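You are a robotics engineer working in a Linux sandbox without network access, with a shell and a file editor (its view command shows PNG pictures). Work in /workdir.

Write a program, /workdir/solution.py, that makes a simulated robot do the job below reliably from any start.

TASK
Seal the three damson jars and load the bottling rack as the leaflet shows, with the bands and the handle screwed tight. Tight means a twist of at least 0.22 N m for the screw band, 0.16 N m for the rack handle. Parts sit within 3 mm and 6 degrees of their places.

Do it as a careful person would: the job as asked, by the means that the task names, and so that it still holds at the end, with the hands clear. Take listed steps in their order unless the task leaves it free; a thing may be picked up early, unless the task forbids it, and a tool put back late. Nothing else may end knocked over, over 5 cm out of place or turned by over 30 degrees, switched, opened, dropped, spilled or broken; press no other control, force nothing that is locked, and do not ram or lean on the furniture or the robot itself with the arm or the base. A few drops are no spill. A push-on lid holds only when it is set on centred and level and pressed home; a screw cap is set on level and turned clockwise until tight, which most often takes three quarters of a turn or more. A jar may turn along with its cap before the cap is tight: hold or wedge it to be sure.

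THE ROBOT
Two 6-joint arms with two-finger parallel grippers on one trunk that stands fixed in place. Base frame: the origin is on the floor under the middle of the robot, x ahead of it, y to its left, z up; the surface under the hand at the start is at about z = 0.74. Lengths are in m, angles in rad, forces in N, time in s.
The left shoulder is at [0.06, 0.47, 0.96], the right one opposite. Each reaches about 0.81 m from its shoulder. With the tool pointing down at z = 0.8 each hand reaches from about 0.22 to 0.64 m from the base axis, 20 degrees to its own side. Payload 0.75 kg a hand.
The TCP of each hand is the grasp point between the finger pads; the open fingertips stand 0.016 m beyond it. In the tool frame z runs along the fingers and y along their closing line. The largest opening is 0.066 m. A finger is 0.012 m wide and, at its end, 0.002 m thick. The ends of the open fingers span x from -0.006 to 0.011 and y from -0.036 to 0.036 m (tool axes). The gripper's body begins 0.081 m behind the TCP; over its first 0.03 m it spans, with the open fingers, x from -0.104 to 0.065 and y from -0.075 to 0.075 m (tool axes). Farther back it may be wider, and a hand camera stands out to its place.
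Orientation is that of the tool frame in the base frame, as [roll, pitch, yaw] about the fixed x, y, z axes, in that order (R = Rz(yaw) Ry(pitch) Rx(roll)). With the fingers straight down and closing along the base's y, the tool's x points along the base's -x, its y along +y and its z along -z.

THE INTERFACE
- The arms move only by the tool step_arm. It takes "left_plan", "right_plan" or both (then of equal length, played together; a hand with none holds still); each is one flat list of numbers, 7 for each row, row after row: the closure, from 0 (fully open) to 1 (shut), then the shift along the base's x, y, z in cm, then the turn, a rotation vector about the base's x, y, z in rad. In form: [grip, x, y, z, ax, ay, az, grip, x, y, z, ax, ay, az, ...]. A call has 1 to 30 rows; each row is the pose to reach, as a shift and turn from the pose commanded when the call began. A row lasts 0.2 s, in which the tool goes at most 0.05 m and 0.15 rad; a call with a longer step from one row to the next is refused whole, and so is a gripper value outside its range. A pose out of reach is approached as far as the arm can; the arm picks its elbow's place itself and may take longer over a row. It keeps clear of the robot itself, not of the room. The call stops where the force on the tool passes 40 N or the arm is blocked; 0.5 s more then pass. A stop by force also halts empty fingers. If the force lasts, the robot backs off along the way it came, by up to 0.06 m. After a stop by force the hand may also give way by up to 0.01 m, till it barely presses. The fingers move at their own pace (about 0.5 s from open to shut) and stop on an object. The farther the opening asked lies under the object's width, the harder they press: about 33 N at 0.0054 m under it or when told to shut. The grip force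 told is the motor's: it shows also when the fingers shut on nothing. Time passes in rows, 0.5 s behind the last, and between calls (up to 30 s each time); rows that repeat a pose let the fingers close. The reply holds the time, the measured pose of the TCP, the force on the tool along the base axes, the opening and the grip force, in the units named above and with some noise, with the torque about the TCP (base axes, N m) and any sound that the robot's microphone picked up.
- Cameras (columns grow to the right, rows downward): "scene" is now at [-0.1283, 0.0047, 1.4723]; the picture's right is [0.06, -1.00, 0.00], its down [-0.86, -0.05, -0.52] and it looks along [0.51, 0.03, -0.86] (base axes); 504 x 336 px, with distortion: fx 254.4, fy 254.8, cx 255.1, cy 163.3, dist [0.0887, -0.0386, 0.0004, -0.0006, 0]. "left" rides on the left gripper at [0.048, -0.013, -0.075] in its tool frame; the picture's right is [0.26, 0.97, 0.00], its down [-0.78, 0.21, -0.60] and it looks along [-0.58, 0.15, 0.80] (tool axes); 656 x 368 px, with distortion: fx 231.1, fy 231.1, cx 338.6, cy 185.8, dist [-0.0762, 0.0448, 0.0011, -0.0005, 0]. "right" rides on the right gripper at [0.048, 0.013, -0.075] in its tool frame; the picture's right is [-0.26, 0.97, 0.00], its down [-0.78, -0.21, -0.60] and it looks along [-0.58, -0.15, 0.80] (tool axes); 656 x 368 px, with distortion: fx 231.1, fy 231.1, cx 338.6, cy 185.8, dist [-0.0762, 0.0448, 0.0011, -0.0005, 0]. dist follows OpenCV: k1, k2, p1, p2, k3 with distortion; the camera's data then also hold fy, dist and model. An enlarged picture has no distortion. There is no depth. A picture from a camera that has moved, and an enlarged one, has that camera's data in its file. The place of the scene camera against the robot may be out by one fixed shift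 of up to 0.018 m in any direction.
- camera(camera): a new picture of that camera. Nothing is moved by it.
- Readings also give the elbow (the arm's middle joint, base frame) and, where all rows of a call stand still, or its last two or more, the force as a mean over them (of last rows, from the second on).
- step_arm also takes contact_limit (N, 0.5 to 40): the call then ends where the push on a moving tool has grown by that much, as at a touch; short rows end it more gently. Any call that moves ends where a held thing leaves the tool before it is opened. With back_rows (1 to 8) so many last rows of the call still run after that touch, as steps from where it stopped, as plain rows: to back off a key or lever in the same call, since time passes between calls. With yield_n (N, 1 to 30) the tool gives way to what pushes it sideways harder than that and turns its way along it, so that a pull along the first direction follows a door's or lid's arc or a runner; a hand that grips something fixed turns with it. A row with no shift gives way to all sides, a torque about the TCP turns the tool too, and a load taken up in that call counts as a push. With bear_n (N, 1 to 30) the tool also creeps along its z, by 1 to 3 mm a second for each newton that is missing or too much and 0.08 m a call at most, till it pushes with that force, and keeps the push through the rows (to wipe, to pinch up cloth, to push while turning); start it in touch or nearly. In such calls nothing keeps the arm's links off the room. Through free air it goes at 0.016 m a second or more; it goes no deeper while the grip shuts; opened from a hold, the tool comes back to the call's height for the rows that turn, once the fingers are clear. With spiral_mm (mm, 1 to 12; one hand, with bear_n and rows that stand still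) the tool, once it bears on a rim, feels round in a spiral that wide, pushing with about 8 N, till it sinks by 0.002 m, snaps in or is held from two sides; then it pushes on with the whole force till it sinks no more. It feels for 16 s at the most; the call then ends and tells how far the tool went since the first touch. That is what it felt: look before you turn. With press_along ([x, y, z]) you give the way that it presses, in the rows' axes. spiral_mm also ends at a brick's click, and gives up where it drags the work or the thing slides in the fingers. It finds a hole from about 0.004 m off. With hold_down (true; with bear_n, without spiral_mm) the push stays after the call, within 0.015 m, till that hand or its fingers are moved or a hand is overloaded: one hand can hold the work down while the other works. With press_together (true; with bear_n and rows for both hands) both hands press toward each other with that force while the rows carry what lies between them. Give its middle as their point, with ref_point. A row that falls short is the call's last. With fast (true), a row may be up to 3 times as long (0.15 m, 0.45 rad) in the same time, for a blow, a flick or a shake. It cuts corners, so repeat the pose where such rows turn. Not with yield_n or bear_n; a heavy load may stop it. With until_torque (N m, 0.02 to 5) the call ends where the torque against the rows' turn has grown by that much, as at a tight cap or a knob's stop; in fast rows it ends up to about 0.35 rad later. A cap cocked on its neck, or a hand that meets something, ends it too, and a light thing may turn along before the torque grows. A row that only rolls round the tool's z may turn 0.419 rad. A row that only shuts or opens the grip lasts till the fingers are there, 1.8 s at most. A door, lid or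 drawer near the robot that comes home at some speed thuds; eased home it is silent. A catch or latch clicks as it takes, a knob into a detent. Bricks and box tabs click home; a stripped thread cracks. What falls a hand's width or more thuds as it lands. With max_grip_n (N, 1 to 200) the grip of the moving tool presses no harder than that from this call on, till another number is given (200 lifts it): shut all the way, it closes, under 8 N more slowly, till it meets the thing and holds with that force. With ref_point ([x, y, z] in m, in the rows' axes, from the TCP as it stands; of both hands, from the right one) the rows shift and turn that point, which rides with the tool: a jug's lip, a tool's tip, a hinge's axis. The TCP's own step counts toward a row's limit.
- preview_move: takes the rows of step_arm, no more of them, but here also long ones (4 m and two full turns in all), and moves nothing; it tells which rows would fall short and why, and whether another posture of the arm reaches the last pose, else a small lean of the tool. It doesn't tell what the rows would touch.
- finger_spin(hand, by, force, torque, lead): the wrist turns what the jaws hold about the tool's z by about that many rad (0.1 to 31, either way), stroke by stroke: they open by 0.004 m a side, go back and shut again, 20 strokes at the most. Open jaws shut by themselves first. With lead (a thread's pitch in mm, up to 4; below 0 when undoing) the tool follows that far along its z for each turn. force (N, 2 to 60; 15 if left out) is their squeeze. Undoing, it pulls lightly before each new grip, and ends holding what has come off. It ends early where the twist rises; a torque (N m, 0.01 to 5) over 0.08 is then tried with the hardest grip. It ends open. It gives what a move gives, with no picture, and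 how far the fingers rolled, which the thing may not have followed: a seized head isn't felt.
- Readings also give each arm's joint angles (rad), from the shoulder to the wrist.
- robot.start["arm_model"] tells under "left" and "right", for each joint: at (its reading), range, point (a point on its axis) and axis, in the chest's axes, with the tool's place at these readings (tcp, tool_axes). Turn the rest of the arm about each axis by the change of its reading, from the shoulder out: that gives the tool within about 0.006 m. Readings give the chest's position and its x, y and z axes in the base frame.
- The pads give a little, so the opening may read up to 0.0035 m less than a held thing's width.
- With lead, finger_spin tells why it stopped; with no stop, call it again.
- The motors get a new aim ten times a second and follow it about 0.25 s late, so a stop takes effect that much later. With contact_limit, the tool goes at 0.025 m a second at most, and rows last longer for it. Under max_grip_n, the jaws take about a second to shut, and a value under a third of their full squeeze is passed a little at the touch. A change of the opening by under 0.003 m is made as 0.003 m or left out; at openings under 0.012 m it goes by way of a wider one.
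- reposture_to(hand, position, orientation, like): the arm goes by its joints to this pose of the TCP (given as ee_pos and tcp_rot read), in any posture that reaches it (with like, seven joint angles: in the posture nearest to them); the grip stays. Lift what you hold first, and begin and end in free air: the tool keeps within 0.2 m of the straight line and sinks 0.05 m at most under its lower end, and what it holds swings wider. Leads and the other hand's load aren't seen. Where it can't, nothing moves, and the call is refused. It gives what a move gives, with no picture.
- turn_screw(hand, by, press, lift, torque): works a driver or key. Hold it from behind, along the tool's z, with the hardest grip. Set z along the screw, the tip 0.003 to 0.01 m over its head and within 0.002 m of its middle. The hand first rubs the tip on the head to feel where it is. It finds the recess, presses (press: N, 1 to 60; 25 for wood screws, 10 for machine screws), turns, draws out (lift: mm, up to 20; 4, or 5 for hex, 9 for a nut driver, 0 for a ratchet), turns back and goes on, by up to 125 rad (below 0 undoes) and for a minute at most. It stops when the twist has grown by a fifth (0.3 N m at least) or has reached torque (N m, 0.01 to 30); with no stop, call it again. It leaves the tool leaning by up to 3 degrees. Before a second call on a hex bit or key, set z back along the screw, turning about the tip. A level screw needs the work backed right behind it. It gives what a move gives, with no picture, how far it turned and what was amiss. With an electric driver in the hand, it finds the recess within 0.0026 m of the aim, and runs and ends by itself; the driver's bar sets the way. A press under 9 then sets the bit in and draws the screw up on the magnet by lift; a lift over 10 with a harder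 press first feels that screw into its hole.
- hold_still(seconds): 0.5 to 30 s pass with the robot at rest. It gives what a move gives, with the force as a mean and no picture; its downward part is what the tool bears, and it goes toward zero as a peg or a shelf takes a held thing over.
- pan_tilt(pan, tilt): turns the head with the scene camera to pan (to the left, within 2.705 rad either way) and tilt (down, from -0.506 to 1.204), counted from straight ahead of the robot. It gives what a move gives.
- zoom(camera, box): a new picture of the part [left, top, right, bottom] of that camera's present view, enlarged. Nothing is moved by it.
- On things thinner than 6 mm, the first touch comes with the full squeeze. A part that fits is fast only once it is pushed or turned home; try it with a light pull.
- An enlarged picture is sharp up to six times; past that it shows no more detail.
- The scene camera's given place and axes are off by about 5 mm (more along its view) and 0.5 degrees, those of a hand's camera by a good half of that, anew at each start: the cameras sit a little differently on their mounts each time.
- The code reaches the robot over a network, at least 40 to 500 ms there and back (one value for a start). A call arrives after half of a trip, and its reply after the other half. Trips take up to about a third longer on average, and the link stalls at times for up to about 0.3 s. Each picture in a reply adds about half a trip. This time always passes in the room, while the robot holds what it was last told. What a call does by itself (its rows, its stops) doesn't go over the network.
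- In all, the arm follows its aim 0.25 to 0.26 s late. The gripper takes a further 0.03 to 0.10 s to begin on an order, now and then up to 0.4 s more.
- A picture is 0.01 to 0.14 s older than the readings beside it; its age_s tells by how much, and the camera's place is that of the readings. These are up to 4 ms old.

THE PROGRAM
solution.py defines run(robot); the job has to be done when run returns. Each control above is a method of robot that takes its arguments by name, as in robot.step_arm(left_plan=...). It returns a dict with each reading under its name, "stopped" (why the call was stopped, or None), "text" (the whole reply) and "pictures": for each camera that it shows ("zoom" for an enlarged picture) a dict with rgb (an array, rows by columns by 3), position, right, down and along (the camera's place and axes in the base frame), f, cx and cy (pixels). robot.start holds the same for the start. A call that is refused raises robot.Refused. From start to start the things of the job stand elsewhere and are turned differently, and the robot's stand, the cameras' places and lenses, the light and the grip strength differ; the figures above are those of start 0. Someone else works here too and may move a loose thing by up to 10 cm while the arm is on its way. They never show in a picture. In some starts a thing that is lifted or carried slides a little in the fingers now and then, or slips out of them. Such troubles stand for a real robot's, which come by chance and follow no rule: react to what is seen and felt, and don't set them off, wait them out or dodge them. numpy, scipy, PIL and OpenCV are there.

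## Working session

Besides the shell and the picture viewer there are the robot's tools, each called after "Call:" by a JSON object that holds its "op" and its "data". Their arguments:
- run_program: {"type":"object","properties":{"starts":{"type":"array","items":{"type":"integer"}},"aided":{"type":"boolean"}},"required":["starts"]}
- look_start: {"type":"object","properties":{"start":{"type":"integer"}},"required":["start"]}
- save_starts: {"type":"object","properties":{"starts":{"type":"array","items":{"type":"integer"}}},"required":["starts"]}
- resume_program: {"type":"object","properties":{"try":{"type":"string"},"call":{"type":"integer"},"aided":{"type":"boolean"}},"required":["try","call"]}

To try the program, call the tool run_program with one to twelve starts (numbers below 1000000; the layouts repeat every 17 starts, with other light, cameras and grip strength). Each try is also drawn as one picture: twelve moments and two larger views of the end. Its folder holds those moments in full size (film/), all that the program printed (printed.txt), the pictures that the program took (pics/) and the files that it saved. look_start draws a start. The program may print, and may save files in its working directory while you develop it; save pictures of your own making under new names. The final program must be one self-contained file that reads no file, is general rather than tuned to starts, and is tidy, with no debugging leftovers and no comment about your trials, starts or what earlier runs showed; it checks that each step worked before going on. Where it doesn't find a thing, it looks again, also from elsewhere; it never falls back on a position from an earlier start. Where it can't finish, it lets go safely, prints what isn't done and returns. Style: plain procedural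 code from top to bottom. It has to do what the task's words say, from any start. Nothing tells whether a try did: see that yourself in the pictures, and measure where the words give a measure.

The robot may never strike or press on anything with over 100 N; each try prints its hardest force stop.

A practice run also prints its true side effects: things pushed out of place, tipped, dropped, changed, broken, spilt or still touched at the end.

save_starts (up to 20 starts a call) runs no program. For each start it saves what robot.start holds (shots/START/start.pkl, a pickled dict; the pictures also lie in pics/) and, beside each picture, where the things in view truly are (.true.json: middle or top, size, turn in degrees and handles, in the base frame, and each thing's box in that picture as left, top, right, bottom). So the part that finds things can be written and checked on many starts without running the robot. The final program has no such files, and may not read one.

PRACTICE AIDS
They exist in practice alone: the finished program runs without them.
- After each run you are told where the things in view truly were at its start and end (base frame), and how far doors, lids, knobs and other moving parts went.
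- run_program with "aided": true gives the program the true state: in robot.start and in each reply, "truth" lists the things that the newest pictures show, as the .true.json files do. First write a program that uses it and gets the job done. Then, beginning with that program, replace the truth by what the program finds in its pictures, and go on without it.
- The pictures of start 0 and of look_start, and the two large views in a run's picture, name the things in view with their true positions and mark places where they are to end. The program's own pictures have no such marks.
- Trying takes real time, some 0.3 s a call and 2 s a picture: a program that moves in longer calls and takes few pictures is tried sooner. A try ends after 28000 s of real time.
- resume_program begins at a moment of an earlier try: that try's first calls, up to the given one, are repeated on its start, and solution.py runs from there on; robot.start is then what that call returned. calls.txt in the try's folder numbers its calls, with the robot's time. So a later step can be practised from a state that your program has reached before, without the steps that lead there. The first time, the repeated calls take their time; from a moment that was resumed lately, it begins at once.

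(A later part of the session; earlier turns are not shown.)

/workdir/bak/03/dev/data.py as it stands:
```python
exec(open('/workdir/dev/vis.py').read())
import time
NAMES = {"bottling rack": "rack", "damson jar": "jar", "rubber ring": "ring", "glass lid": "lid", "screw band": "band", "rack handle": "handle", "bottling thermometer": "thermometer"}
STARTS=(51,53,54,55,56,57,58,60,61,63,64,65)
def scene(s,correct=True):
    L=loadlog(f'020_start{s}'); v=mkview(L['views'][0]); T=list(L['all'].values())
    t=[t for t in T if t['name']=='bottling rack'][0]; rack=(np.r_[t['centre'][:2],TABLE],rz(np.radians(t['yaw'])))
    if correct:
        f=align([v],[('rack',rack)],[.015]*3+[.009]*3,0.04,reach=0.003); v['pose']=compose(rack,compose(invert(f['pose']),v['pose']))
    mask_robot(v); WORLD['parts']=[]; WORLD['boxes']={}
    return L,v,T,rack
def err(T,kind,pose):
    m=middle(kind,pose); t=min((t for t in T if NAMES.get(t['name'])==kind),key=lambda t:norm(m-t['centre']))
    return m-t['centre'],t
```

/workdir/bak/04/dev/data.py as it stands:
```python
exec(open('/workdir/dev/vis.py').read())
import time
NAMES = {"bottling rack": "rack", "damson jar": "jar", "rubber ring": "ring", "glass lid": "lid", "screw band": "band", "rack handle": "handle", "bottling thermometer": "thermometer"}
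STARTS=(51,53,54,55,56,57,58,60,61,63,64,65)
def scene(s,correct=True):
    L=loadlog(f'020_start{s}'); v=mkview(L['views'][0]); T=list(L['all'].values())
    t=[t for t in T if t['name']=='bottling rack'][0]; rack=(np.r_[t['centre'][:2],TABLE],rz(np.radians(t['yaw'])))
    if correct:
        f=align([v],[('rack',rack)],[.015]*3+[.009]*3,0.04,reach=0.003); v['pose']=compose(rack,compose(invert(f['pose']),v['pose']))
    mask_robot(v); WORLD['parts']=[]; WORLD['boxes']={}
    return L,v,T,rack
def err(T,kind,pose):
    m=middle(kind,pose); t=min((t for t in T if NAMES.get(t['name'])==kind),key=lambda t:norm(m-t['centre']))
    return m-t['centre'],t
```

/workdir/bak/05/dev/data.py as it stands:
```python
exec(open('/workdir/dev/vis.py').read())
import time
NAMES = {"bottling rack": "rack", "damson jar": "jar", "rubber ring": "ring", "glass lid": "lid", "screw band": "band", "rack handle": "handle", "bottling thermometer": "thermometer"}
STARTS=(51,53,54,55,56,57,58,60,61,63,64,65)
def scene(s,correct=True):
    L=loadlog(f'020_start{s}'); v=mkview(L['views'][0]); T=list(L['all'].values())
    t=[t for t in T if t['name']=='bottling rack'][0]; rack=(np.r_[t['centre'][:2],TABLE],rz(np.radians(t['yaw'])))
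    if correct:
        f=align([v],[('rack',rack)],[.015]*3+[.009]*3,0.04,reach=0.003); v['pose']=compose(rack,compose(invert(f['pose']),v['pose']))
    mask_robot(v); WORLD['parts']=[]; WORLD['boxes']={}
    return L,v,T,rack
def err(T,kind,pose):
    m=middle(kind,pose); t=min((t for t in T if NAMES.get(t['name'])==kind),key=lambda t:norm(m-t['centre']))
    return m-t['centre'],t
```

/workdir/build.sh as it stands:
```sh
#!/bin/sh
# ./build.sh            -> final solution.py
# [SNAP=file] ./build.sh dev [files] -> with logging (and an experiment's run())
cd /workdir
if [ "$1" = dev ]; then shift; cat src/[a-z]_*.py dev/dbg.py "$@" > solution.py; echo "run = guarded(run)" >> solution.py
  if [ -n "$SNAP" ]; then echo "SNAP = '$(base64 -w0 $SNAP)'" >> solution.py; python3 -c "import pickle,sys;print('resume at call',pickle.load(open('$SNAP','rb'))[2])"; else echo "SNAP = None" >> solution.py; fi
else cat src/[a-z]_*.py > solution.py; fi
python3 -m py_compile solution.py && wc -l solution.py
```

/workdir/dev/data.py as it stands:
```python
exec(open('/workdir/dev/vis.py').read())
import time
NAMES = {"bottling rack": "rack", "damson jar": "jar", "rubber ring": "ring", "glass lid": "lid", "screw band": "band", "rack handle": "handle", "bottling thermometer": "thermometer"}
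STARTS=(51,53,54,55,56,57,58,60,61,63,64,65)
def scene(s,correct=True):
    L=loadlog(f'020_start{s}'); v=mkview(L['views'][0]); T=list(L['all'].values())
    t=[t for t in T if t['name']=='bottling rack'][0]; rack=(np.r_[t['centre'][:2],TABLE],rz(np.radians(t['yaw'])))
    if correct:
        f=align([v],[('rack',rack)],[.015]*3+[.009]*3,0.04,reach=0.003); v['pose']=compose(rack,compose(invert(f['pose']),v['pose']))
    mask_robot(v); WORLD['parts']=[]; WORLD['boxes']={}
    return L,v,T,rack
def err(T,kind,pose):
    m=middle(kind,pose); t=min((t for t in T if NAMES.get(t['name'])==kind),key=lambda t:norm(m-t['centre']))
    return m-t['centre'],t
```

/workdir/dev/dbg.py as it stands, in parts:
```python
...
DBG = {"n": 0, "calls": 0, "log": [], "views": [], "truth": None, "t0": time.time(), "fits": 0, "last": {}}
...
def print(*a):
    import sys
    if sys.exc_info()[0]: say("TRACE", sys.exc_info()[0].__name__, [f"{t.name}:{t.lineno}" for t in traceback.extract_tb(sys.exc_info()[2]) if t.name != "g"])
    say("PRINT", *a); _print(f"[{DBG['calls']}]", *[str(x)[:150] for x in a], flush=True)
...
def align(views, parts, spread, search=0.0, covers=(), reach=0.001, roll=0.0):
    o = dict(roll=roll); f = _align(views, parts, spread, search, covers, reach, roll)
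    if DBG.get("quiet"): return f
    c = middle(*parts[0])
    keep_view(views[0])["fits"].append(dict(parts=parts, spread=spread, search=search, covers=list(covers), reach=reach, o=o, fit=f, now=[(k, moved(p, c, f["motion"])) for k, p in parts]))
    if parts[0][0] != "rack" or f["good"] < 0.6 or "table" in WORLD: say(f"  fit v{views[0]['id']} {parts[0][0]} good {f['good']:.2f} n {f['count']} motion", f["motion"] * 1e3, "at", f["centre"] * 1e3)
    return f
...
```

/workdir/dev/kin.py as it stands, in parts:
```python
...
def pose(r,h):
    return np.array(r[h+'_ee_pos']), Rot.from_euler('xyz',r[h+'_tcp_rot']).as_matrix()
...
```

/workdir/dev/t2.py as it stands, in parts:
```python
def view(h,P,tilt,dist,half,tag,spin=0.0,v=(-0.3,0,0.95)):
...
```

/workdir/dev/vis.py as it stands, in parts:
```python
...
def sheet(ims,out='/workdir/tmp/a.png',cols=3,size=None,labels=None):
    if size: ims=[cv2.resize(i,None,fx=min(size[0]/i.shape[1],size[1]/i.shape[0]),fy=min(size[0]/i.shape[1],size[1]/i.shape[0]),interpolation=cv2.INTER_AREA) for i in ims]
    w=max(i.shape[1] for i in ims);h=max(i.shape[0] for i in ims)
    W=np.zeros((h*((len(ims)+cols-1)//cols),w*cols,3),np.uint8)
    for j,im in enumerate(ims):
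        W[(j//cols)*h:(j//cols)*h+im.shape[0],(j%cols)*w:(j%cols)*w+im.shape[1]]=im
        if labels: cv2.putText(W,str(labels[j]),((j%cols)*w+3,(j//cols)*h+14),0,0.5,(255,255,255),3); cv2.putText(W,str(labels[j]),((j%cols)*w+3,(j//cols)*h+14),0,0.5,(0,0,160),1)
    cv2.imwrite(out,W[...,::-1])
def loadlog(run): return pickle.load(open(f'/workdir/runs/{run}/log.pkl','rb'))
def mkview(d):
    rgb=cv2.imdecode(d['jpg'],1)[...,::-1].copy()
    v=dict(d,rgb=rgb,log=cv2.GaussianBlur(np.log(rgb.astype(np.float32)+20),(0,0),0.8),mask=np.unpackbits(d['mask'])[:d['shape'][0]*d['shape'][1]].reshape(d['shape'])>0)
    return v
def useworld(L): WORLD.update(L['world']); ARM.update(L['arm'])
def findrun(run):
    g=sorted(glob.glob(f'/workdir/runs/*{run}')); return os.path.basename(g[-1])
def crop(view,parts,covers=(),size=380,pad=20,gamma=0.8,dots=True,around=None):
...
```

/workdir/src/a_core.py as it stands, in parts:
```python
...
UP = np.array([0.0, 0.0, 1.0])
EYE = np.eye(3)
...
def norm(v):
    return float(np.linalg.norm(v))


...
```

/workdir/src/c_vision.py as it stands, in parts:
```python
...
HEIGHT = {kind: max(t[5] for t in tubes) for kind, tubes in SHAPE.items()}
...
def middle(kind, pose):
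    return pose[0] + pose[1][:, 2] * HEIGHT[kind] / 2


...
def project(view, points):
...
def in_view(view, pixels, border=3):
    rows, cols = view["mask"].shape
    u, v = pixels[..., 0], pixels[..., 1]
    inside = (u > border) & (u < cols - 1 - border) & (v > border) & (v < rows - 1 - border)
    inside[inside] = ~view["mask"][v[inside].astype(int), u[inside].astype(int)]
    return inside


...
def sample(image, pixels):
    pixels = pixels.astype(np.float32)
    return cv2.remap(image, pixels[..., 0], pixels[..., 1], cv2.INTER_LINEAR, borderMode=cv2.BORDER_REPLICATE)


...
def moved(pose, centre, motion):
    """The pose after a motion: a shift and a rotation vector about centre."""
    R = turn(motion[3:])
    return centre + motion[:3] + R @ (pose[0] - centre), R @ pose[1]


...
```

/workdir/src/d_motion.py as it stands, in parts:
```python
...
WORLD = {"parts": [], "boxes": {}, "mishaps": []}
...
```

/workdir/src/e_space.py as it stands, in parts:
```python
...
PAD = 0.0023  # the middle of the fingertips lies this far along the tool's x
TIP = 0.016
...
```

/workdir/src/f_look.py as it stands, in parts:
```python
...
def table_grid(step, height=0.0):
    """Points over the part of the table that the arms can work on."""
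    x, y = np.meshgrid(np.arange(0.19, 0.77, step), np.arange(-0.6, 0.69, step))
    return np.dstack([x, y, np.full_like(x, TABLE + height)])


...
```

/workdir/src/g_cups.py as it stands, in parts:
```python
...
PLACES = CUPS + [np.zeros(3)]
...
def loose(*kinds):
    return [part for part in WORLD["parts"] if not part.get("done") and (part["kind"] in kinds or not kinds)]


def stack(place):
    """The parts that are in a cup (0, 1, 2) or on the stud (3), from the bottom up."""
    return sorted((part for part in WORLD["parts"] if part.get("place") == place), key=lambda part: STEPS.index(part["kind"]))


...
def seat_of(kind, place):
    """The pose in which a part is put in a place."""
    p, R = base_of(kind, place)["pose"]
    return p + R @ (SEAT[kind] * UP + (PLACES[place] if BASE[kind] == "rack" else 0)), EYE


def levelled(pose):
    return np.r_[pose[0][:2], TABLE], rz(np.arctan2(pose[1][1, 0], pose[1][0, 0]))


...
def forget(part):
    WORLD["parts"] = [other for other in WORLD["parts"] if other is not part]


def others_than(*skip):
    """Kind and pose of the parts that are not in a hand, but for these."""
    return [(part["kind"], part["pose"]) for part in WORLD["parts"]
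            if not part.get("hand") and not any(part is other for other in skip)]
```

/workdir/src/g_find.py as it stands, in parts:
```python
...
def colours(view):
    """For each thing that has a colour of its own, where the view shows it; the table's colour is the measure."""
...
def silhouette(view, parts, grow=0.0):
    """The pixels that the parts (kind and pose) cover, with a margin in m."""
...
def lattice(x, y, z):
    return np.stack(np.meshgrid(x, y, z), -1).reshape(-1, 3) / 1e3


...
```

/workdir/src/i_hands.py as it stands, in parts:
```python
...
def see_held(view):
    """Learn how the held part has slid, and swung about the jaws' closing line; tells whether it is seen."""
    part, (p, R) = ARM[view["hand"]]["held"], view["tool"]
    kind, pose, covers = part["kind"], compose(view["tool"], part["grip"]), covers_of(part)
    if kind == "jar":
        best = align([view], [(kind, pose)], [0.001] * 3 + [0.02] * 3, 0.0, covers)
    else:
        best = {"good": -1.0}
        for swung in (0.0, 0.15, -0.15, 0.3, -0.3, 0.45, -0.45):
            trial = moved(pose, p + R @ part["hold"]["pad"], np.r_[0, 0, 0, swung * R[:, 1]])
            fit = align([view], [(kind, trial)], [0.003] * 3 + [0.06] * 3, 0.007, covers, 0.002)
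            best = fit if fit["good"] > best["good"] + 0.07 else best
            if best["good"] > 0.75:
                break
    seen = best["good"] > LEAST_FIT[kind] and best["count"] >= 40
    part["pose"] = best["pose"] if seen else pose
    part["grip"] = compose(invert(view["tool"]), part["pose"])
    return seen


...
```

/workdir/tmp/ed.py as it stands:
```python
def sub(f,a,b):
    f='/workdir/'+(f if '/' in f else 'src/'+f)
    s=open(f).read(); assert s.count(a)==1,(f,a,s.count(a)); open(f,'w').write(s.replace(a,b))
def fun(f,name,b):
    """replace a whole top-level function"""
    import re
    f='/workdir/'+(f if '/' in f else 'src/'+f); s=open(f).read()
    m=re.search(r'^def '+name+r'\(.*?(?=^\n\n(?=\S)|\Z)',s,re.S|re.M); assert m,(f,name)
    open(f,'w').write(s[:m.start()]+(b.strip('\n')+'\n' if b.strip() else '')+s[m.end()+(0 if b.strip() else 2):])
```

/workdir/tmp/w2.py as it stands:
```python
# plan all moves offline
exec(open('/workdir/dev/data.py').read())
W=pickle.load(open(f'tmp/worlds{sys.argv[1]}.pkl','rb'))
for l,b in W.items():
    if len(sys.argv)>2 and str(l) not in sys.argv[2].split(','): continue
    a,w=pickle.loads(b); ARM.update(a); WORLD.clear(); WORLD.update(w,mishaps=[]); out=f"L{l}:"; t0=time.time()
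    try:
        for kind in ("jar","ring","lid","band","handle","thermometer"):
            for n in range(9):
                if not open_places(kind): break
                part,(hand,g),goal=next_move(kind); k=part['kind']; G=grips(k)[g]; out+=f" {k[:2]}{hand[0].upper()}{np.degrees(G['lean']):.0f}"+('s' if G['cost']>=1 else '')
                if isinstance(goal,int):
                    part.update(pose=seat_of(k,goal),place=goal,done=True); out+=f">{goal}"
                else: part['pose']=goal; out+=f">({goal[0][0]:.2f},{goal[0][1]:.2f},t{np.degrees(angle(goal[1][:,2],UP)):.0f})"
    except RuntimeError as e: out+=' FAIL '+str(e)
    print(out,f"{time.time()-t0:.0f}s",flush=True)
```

```bash
cd /workdir && cat tmp/par.sh && (time sh tmp/par.sh tmp/w2.py) 2>&1 | cut -c1-330
```

```text
export OMP_NUM_THREADS=1; f=$1; shift; (python3 $f 0 "$@" > tmp/o0 2>&1 & python3 $f 1 "$@" > tmp/o1 2>&1; wait); cat tmp/o0 tmp/o1
python3 -c "
import cv2,numpy as np
a,b=cv2.imread('tmp/p0.png'),cv2.imread('tmp/p1.png'); w=max(a.shape[1],b.shape[1]); cv2.imwrite('tmp/a.png',np.vstack([np.pad(x,((0,0),(0,w-x.shape[1]),(0,0))) for x in (a,b)]))"
L0: jaL12>0 jaR24>2 jaL0>1 riR24>0 riR12>2 riR24>1 liR12>2 liR24>1 thR78>(0.32,-0.12,t78) liR24>0 baL24>0 baL12>2 baL0>1 haR45>(0.31,-0.22,t0) haR20>3 thR78>(0.33,-0.17,t78) thR35>3 85s
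L3: thL136s>(0.46,0.37,t90) jaL24>0 jaL12>2 jaL12>1 riR55>0 riR24>2 riR45>1 liL35>0 liR24>2 liR45>1 baL24>0 baL24>2 baL0>1 haR45>(0.39,-0.06,t0) haL20>3 thL90>(0.49,0.53,t78) thL35>3 67s
L5: jaL24>2 jaL0>1 jaL0>0 riR35>2 riR24>1 riR45>0 liL24>2 liR24>1 liL12>0 baL12>2 baL0>1 baL0>0 haR55>(0.39,-0.06,t0) haL20>3 thR70s>(0.35,-0.31,t78) thR35>3 71s
L7: jaL24>1 jaL0>2 jaL0>0 riR35>1 riL24>2 riR35>0 liR35>1 liL24>2 liR35>0 baL12>1 baL0>2 baL0>0 haR90s>(0.33,-0.01,t88) haR55>(0.33,-0.02,t0) haL10>3 thR65>(0.33,-0.17,t78) thL35>3 67s
L10: jaL12>0 jaL0>2 jaL0>1 riL12>0 riR24>2 riL35>1 liR45>0 liR24>2 liL12>1 baL12>0 baL0>2 baL0>1 haR55>(0.45,0.00,t0) haL20>3 thL65>(0.47,0.35,t78) thL35>3 66s
L13: jaL35>0 jaL12>1 jaL24>2 riR12>0 riR24>1 riR0>2 liR24>0 liR35>1 liR0>2 baL35>0 baL12>1 baL45>2 haR-110>(0.42,-0.22,t88) haR-65>(0.33,-0.22,t0) haR10>3 thR70s>(0.35,-0.17,t78) thR35>3 72s
L2: jaL-45>1 jaL12>2 jaL0>0 riR24>1 riR45>2 riR35>0 liR24>1 liR45>2 liR35>0 baL24>1 baL12>2 baL0>0 haR110s>(0.41,-0.21,t88) haR45>(0.37,-0.06,t0) haL20>3 thL128s>(0.49,0.37,t78) thL35>3 60s
L4: jaL0>0 jaL0>2 jaL0>1 riL12>0 riR12>2 haL-65>(0.51,0.15,t88) riR35>1 liR35>0 liR12>2 liL12>1 baL0>0 baL0>2 baL0>1 haL55>(0.37,0.32,t0) haL0>3 thL110>(0.49,0.35,t78) thL35>3 77s
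L6: jaL24>0 jaL12>2 jaL0>1 riR12>2 riR24>1 thR78>(0.60,-0.06,t90) riR35>0 liR35>0 liR12>2 liR24>1 baL24>0 baL12>2 baL0>1 haR55>(0.29,0.14,t0) haL10>3 thR-78>(0.33,-0.07,t78) thR35>3 91s
L9: jaL24>0 jaL24>2 jaL12>1 riR35>0 riR12>2 riR24>1 liR35>0 liR12>2 liR35>1 baL24>0 baL24>2 baL12>1 haR90s>(0.35,-0.33,t88) haR55>(0.35,-0.24,t0) haR20>3 thR128s>(0.40,-0.29,t78) thR35>3 60s
L12: jaL24>0 jaL12>1 jaR12>2 riR0>1 riR0>2 haR90>(0.60,-0.16,t88) thR65>(0.24,0.17,t78) riR0>0 liR24>0 liR12>1 liR0>2 baL24>0 baL12>1 baR12>2 haR-65>(0.27,-0.26,t0) haR10>3 thL78>(0.36,0.17,t78) thL35>3 120s
L14: baL45>(0.35,0.18,t0) jaL24>0 jaL24>2 jaL12>1 riR35>0 riR12>2 riR35>1 liR12>2 liR35>1 haR-90>(0.35,-0.11,t88) liR35>0 baL24>0 baL24>2 baL12>1 haR45>(0.35,0.14,t0) haL20>3 thR128s>(0.35,-0.21,t78) thR35>3 70s

real	7m58.676s
user	14m40.490s
sys	0m0.258s
```

```bash
cd /workdir && cat > tmp/s2.py <<'EOF'
# held band fits in 117 with swing search
exec(open('/workdir/dev/vis.py').read())
L=loadlog(findrun('035_start117')); useworld(L); ims=[];lab=[]
for d in L['views'][118:140]:
    if 'hand' not in d: continue
    fs=[f for f in d['fits'] if f['parts'][0][0]=='band' and f.get('search')==0.007]
    if not fs: continue
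    f=fs[0]; v=mkview(d); pose=f['parts'][0][1]; p,R=d['tool']; pad=p+R@[PAD,0,TIP-0.008]; out=[]
    if norm(middle('band',pose)-pad)>0.02: continue
    best=None
    for sw in (0,.15,-.15,.3,-.3,.45,-.45):
        g=align([v],[('band',moved(pose,pad,np.r_[0,0,0,sw*R[:,1]]))],[.003]*3+[.06]*3,.007,f['covers'],.002); out.append(round(g['good'],2))
        if best is None or g['good']>best['good']+.07: best=g
    print(d['id'],'old %.2f'%f['fit']['good'],out,'band axis in tool',R.T@best['pose'][1][:,2],'was',R.T@pose[1][:,2],best['count'])
    ims.append(crop(v,[('band',best['pose'])],size=300)); lab.append(d['id'])
sheet(ims[-8:],cols=4,labels=lab[-8:])
EOF
python3 tmp/s2.py
```

```text
121 old 0.44 [0.52, 0.39, 0.52, 0.35, 0.29, 0.27, 0.25] band axis in tool [-0.4   0.   -0.92] was [-0.4   0.   -0.92] 254
123 old 0.85 [0.84, 0.84, 0.84, 0.41, 0.31, 0.33, 0.28] band axis in tool [-0.39  0.   -0.92] was [-0.4   0.   -0.92] 304
127 old 0.72 [0.75, 0.74, 0.74, 0.73, 0.5, 0.44, 0.5] band axis in tool [ 0.38  0.   -0.92] was [ 0.4  -0.   -0.92] 236
128 old 0.66 [0.7, 0.69, 0.7, 0.69, 0.73, 0.38, 0.5] band axis in tool [ 0.4   0.   -0.92] was [ 0.38  0.01 -0.93] 232
129 old 0.64 [0.65, 0.65, 0.63, 0.65, 0.52, 0.44, 0.51] band axis in tool [ 0.4   0.   -0.92] was [ 0.4   0.01 -0.92] 229
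130 old 0.60 [0.61, 0.63, 0.62, 0.62, 0.58, 0.42, 0.57] band axis in tool [ 0.39  0.   -0.92] was [ 0.4   0.   -0.92] 232
131 old 0.53 [0.49, 0.5, 0.51, 0.43, 0.62, 0.52, 0.34] band axis in tool [ 0.59 -0.21 -0.79] was [ 0.39  0.   -0.93] 228
132 old 0.27 [0.28, 0.32, 0.37, 0.29, 0.39, 0.38, 0.36] band axis in tool [ 0.37 -0.08 -0.96] was [ 0.36 -0.05 -0.96] 191
134 old 0.27 [0.28, 0.34, 0.33, 0.3, 0.34, 0.36, 0.34] band axis in tool [ 0.03 -0.06 -1.02] was [ 0.36 -0.05 -0.96] 256
136 old 0.28 [0.27, 0.36, 0.33, 0.31, 0.34, 0.4, 0.35] band axis in tool [ 0.22 -0.07 -1.  ] was [ 0.36 -0.05 -0.96] 250
138 old 0.32 [0.27, 0.33, 0.34, 0.29, 0.31, 0.39, 0.36] band axis in tool [ 0.02 -0.04 -1.03] was [ 0.36 -0.05 -0.96] 259
```

View /workdir/tmp/a.png

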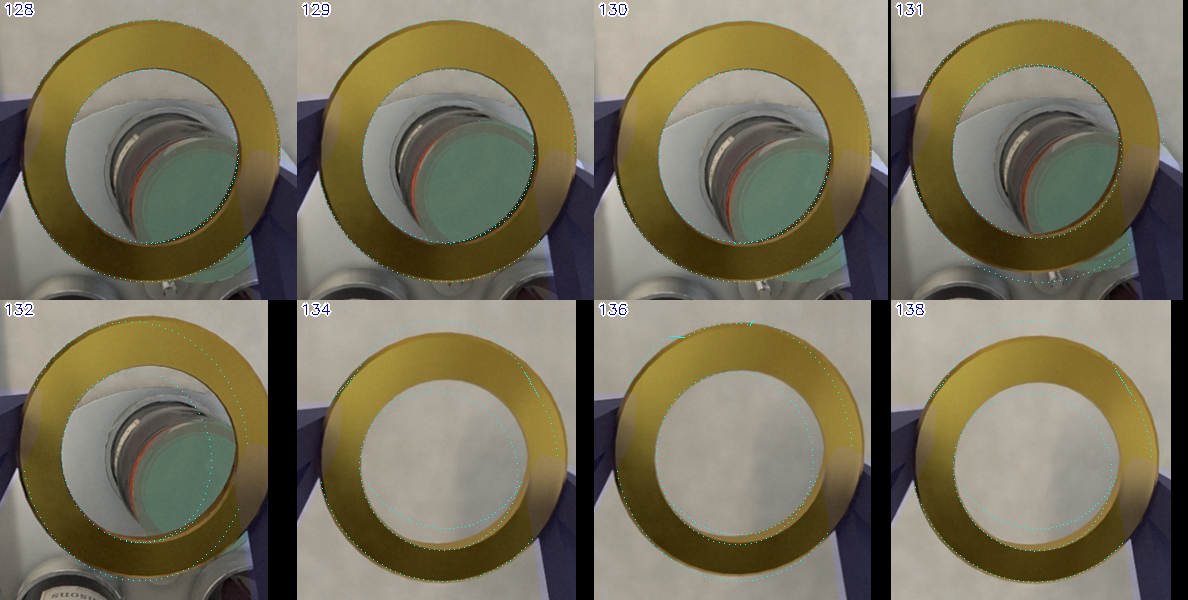

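```bash
cd /workdir && cat > tmp/s3.py <<'EOF'
exec(open('/workdir/dev/vis.py').read())
for run in ('102','103','106','111','113','117','118'):
    L=loadlog(findrun('035_start'+run)); worst={}
    for d in L['views']:
        for f in d['fits']:
            for k,(p,R) in f['parts']:
                e=np.abs(R.T@R-EYE).max()
                if e>1e-4: worst.setdefault(k,[]).append((d['id'],float('%.1g'%e)))
    print(run,{k:(v[0],v[-1],len(v)) for k,v in worst.items()})
EOF
python3 tmp/s3.py; sed -i "s/pose=f\['parts'\]\[0\]\[1\];/pose=f['parts'][0][1]; u_,_,v_=np.linalg.svd(pose[1]); pose=(pose[0],u_@v_);/" tmp/s2.py; python3 tmp/s2.py
```

```text
102 {}
103 {'jar': ((199, 0.0002), (205, 0.2), 7), 'lid': ((199, 0.0002), (205, 0.2), 7), 'ring': ((199, 0.0002), (205, 0.2), 7), 'band': ((204, 0.0002), (207, 0.005), 7)}
106 {'jar': ((100, 0.0002), (105, 0.0005), 2), 'ring': ((100, 0.0002), (105, 0.0005), 2)}
111 {'lid': ((99, 0.0002), (107, 0.5), 8)}
113 {'jar': ((208, 0.0001), (227, 0.003), 4), 'ring': ((208, 0.0001), (227, 0.003), 4), 'lid': ((226, 0.0007), (227, 0.003), 2)}
117 {'jar': ((102, 0.0001), (103, 0.0003), 2), 'lid': ((102, 0.0001), (103, 0.0003), 2), 'ring': ((102, 0.0001), (103, 0.0003), 2), 'band': ((126, 0.0002), (144, 0.2), 29)}
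118 {}
121 old 0.44 [0.53, 0.4, 0.52, 0.35, 0.29, 0.27, 0.25] band axis in tool [-0.4   0.   -0.92] was [-0.4  -0.   -0.92] 251
123 old 0.85 [0.84, 0.84, 0.84, 0.41, 0.28, 0.32, 0.27] band axis in tool [-0.39  0.   -0.92] was [-0.4  -0.   -0.92] 304
127 old 0.72 [0.74, 0.74, 0.74, 0.73, 0.51, 0.43, 0.52] band axis in tool [ 0.38  0.   -0.92] was [ 0.4   0.   -0.92] 236
128 old 0.66 [0.71, 0.7, 0.73, 0.69, 0.73, 0.37, 0.5] band axis in tool [ 0.4   0.01 -0.92] was [ 0.38  0.01 -0.92] 232
129 old 0.64 [0.71, 0.72, 0.7, 0.7, 0.51, 0.41, 0.51] band axis in tool [ 0.4   0.   -0.91] was [ 0.4   0.01 -0.92] 231
130 old 0.60 [0.71, 0.7, 0.72, 0.71, 0.73, 0.34, 0.52] band axis in tool [ 0.41  0.01 -0.91] was [ 0.4   0.01 -0.92] 228
131 old 0.53 [0.71, 0.7, 0.72, 0.69, 0.51, 0.38, 0.49] band axis in tool [ 0.41  0.01 -0.91] was [ 0.39  0.01 -0.92] 226
132 old 0.27 [0.66, 0.67, 0.67, 0.67, 0.54, 0.37, 0.52] band axis in tool [ 0.36  0.   -0.93] was [ 0.35 -0.02 -0.93] 215
134 old 0.27 [0.66, 0.68, 0.67, 0.66, 0.58, 0.43, 0.59] band axis in tool [ 0.37 -0.   -0.93] was [ 0.35 -0.02 -0.93] 216
136 old 0.28 [0.67, 0.66, 0.69, 0.67, 0.58, 0.42, 0.58] band axis in tool [ 0.37 -0.   -0.93] was [ 0.35 -0.02 -0.93] 216
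138 old 0.32 [0.65, 0.67, 0.64, 0.68, 0.58, 0.43, 0.6] band axis in tool [ 0.37 -0.   -0.93] was [ 0.35 -0.02 -0.93] 216
```

```bash
cd /workdir && sed -i 's/if best\["good"\] > 0.75:/if best["good"] > 0.65:/' src/i_hands.py && cat > tmp/s4.py <<'EOF'
# colour share at seats in head views, against truth
exec(open('/workdir/dev/vis.py').read())
N={"bottling rack": "rack", "damson jar": "jar", "rubber ring": "ring", "glass lid": "lid", "screw band": "band","rack handle":"handle"}
Z=dict(jar=.004,ring=.088,lid=.0908,band=.0846,handle=.024); ims=[]
for run in ('103','106','111','113','117','118'):
    L=loadlog(findrun('035_start'+run)); useworld(L); seen=set()
    for d in L['views']:
        if 'hand' in d or not d.get('truth'): continue
        fr=[f for f in d['fits'] if f['parts'][0][0]=='rack' and f.get('search')==0.008]
        if not fr: continue
        rack=levelled(fr[0]['fit']['pose']); v=mkview(d); T=[(N[t['name']],np.array(t['centre'])+L['world']['d']) for t in d['truth'] if t['name'] in N]
        has=lambda k,pl: any(a==k and norm(c-(rack[0]+rack[1]@PLACES[pl]+(Z[k]+HEIGHT[k]/2)*UP))<0.012 for a,c in T)
        state=tuple(''.join(k[0] for k in Z if (k=='handle')==(pl==3) and has(k,pl)) for pl in range(4))
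        if state in seen: continue
        seen.add(state); out=[]
        WORLD['parts']=[dict(kind='rack',pose=rack)]+[dict(kind=k,pose=(rack[0]+rack[1]@PLACES[pl]+Z[k]*UP,EYE),pl=pl) for pl in range(4) for k in Z if (k=='handle')==(pl==3) and has(k,pl)]
        for pl in range(4):
            ks=['handle'] if pl==3 else ['jar','ring','lid','band'][max(0,len(state[pl])-1):len(state[pl])+1]
            for k in ks:
                others=[(p['kind'],p['pose']) for p in WORLD['parts'] if p['kind']==k and p.get('pl')!=pl]
                inside=silhouette(v,[(k,(rack[0]+rack[1]@PLACES[pl]+Z[k]*UP,EYE))])&~v['mask']&~silhouette(v,others)
                out.append(f"{k}{'+' if has(k,pl) else '-'}{colours(v)[k][inside].mean():.2f}")
        print(run,d['id'],state,' '.join(out),flush=True)
        ims.append(crop(v,[('rack',rack)],size=240,pad=60,dots=False))
sheet(ims[:15],cols=5)
EOF
python3 tmp/s4.py
```

```text
103 16 ('', '', '', '') jar-0.00 jar-0.00 jar-0.07 handle-0.03
103 53 ('jr', 'j', 'jr', '') ring+0.27 lid-0.05 jar+0.52 ring-0.00 ring+0.31 lid-0.00 handle-0.01
103 83 ('jrl', 'jrl', 'jr', '') lid+0.69 band-0.00 lid+0.70 band-0.00 ring+0.31 lid-0.00 handle-0.01
103 112 ('jrl', 'jrl', 'jrlb', '') lid+0.70 band-0.00 lid+0.71 band-0.00 band+0.50 handle-0.01
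103 146 ('jrlb', 'jrl', 'jrlb', '') band+0.52 lid+0.71 band-0.00 band+0.50 handle-0.00
106 16 ('', '', '', '') jar-0.00 jar-0.00 jar-0.00 handle-0.04
106 51 ('j', 'jr', 'jr', '') jar+0.58 ring-0.00 ring+0.35 lid-0.00 ring+0.34 lid-0.00 handle-0.02
106 69 ('jr', 'jr', 'jr', '') ring+0.36 lid-0.00 ring+0.34 lid-0.00 ring+0.32 lid-0.00 handle-0.02
106 102 ('jr', 'jrl', 'jrl', '') ring+0.36 lid-0.00 lid+0.79 band-0.00 lid+0.80 band-0.00 handle-0.03
106 113 ('jrl', 'jrl', 'jrl', '') lid+0.79 band-0.00 lid+0.80 band-0.00 lid+0.80 band-0.00 handle-0.03
111 16 ('', '', '', '') jar-0.00 jar-0.00 jar-0.00 handle-0.01
111 54 ('jr', 'jr', 'jr', '') ring+0.28 lid-0.01 ring+0.40 lid-0.00 ring+0.40 lid-0.00 handle-0.00
111 71 ('jr', 'jr', 'jl', '') ring+0.36 lid-0.00 ring+0.40 lid-0.00 ring-0.06 lid+0.74 handle-0.00
113 16 ('', '', '', '') jar-0.00 jar-0.00 jar-0.00 handle-0.03
113 69 ('jr', 'jr', 'jr', '') ring+0.25 lid-0.00 ring+0.30 lid-0.00 ring+0.37 lid-0.00 handle-0.04
113 145 ('jr', 'jr', 'jrl', '') ring+0.27 lid-0.00 ring+0.30 lid-0.00 lid+0.05 band-0.00 handle-0.04
113 188 ('jrl', 'jr', 'jrl', '') lid+0.03 band-0.00 ring+0.30 lid-0.00 lid+0.05 band-0.00 handle-0.04
113 247 ('jrlb', 'jrlb', 'jrlb', '') band+0.19 band+0.20 band+0.20 handle-0.05
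117 16 ('', '', '', '') jar-0.00 jar-0.00 jar-0.00 handle-0.00
117 62 ('jr', 'jr', 'jl', '') ring+0.26 lid-0.00 ring+0.38 lid-0.00 ring-0.00 lid+0.79 handle-0.01
117 95 ('jrl', 'jl', 'jl', '') lid+0.82 band-0.00 ring-0.02 lid+0.82 ring-0.00 lid+0.79 handle-0.01
117 115 ('jrl', 'jlb', 'jlb', '') lid+0.82 band-0.00 lid+0.51 band+0.39 lid+0.46 band+0.51 handle-0.00
118 16 ('', '', '', '') jar-0.00 jar-0.00 jar-0.00 handle-0.03
118 81 ('jrl', 'jrlb', 'jrlb', '') lid+0.82 band-0.00 band+0.50 band+0.52 handle-0.02
118 97 ('jrlb', 'jrlb', 'jrlb', '') band+0.51 band+0.51 band+0.52 handle-0.02
```

```bash
cd /workdir && cat > tmp/s5.py <<'EOF'
exec(open('/workdir/dev/vis.py').read())
ims=[]
for run,i in (('113',188),('113',247),('106',102),('103',53)):
    L=loadlog(findrun('035_start'+run)); useworld(L); d=L['views'][i]; v=mkview(d); WORLD['parts']=[]
    rack=levelled([f for f in d['fits'] if f['parts'][0][0]=='rack' and f.get('search')==0.008][0]['fit']['pose'])
    ims.append(crop(v,[('rack',rack)],size=400,pad=70,dots=False,gamma=1))
    pixels = project(v, table_grid(0.01)); table=np.median(sample(v['log'],pixels)[in_view(v,pixels)],axis=0); out=[]
    for pl in range(3):
        c=project(v,rack[0]+rack[1]@PLACES[pl]+.1*UP+lattice([-8,0,8],[-8,0,8],0))[None]; r,g,b=np.median(sample(v['log'],c)[0],axis=0)-table; out.append('red %.2f yel %.2f sum %.2f'%(r-g,g-b,r+g+b))
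    print(run,i,np.exp(table)-20,out)
sheet(ims,cols=4)
EOF
python3 tmp/s5.py
```

```text
113 188 [250.68 250.   240.95] ['red -0.05 yel -0.03 sum -0.01', 'red 0.09 yel -0.15 sum -1.87', 'red -0.00 yel -0.03 sum 0.04']
113 247 [250.21 250.01 242.42] ['red -0.04 yel -0.02 sum -0.02', 'red -0.02 yel -0.02 sum 0.01', 'red -0.00 yel -0.02 sum 0.03']
106 102 [175.24 163.55 150.64] ['red 0.20 yel -0.26 sum -3.12', 'red -0.25 yel 0.08 sum -1.03', 'red -0.25 yel 0.07 sum -1.02']
103 53 [251.26 250.14 234.45] ['red 0.20 yel -0.26 sum -3.24', 'red 0.12 yel -0.21 sum -3.10', 'red 0.08 yel -0.14 sum -2.04']
```

View /workdir/tmp/a.png

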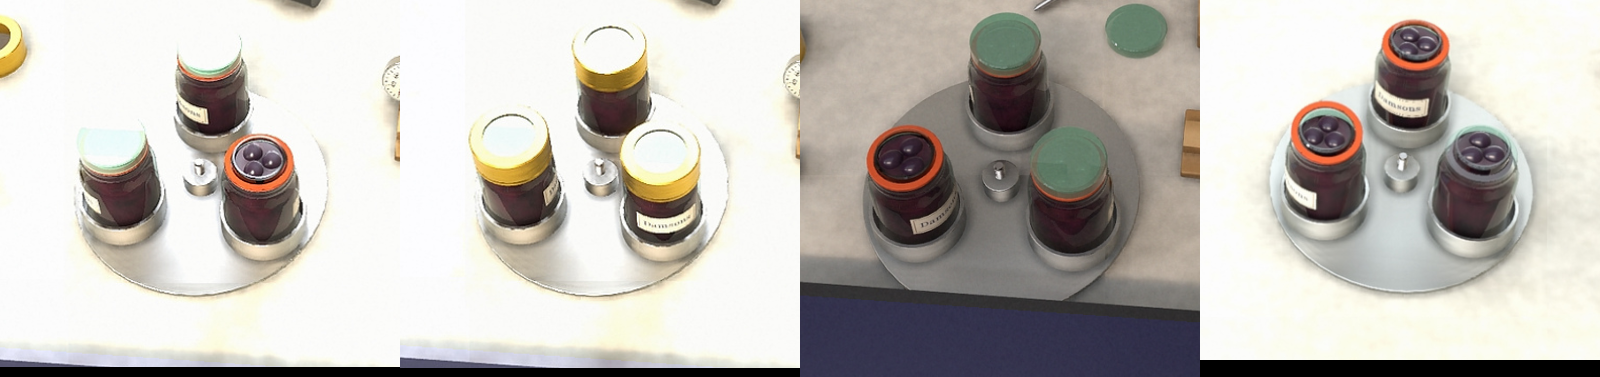

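```bash
cd /workdir && cat > tmp/e42.py <<'EOF'
exec(open('/workdir/tmp/ed.py').read())
fun('j_steps.py','shows','''
def shows(view, kind, place):
    """Whether the head's view has this kind's colour, if it has one, in a place; a lid shows by hiding its ring."""
    if kind == "lid":
        return not shows(view, "ring", place)
    others = [other for other in others_than(*stack(place)) if other[0] == kind]
    inside = silhouette(view, [(kind, seat_of(kind, place))]) & ~view["mask"] & ~silhouette(view, others)
    return kind not in colours(view) or colours(view)[kind][inside].sum() > 0.12 * inside.sum()
''')
EOF
python3 tmp/e42.py; cat > dev/drill.py <<'EOF'
_accept = accept
def accept(hand, part, place):
    ok = _accept(hand, part, place); k = part["kind"]
    if ok and int(WORLD["robot"].start["right_ee_pos"][0] * 1e4 + 0.5) % 3 == 0 and k not in DBG.setdefault("drilled", []):
        DBG["drilled"].append(k); forget(part)
        for other in loose(k): forget(other)
        raise RuntimeError("DRILL " + k)
    return ok
EOF
./build.sh dev dev/drill.py && mkdir -p bak/06 && cp -r src dev bak/06/
```

```text
2466 solution.py
```

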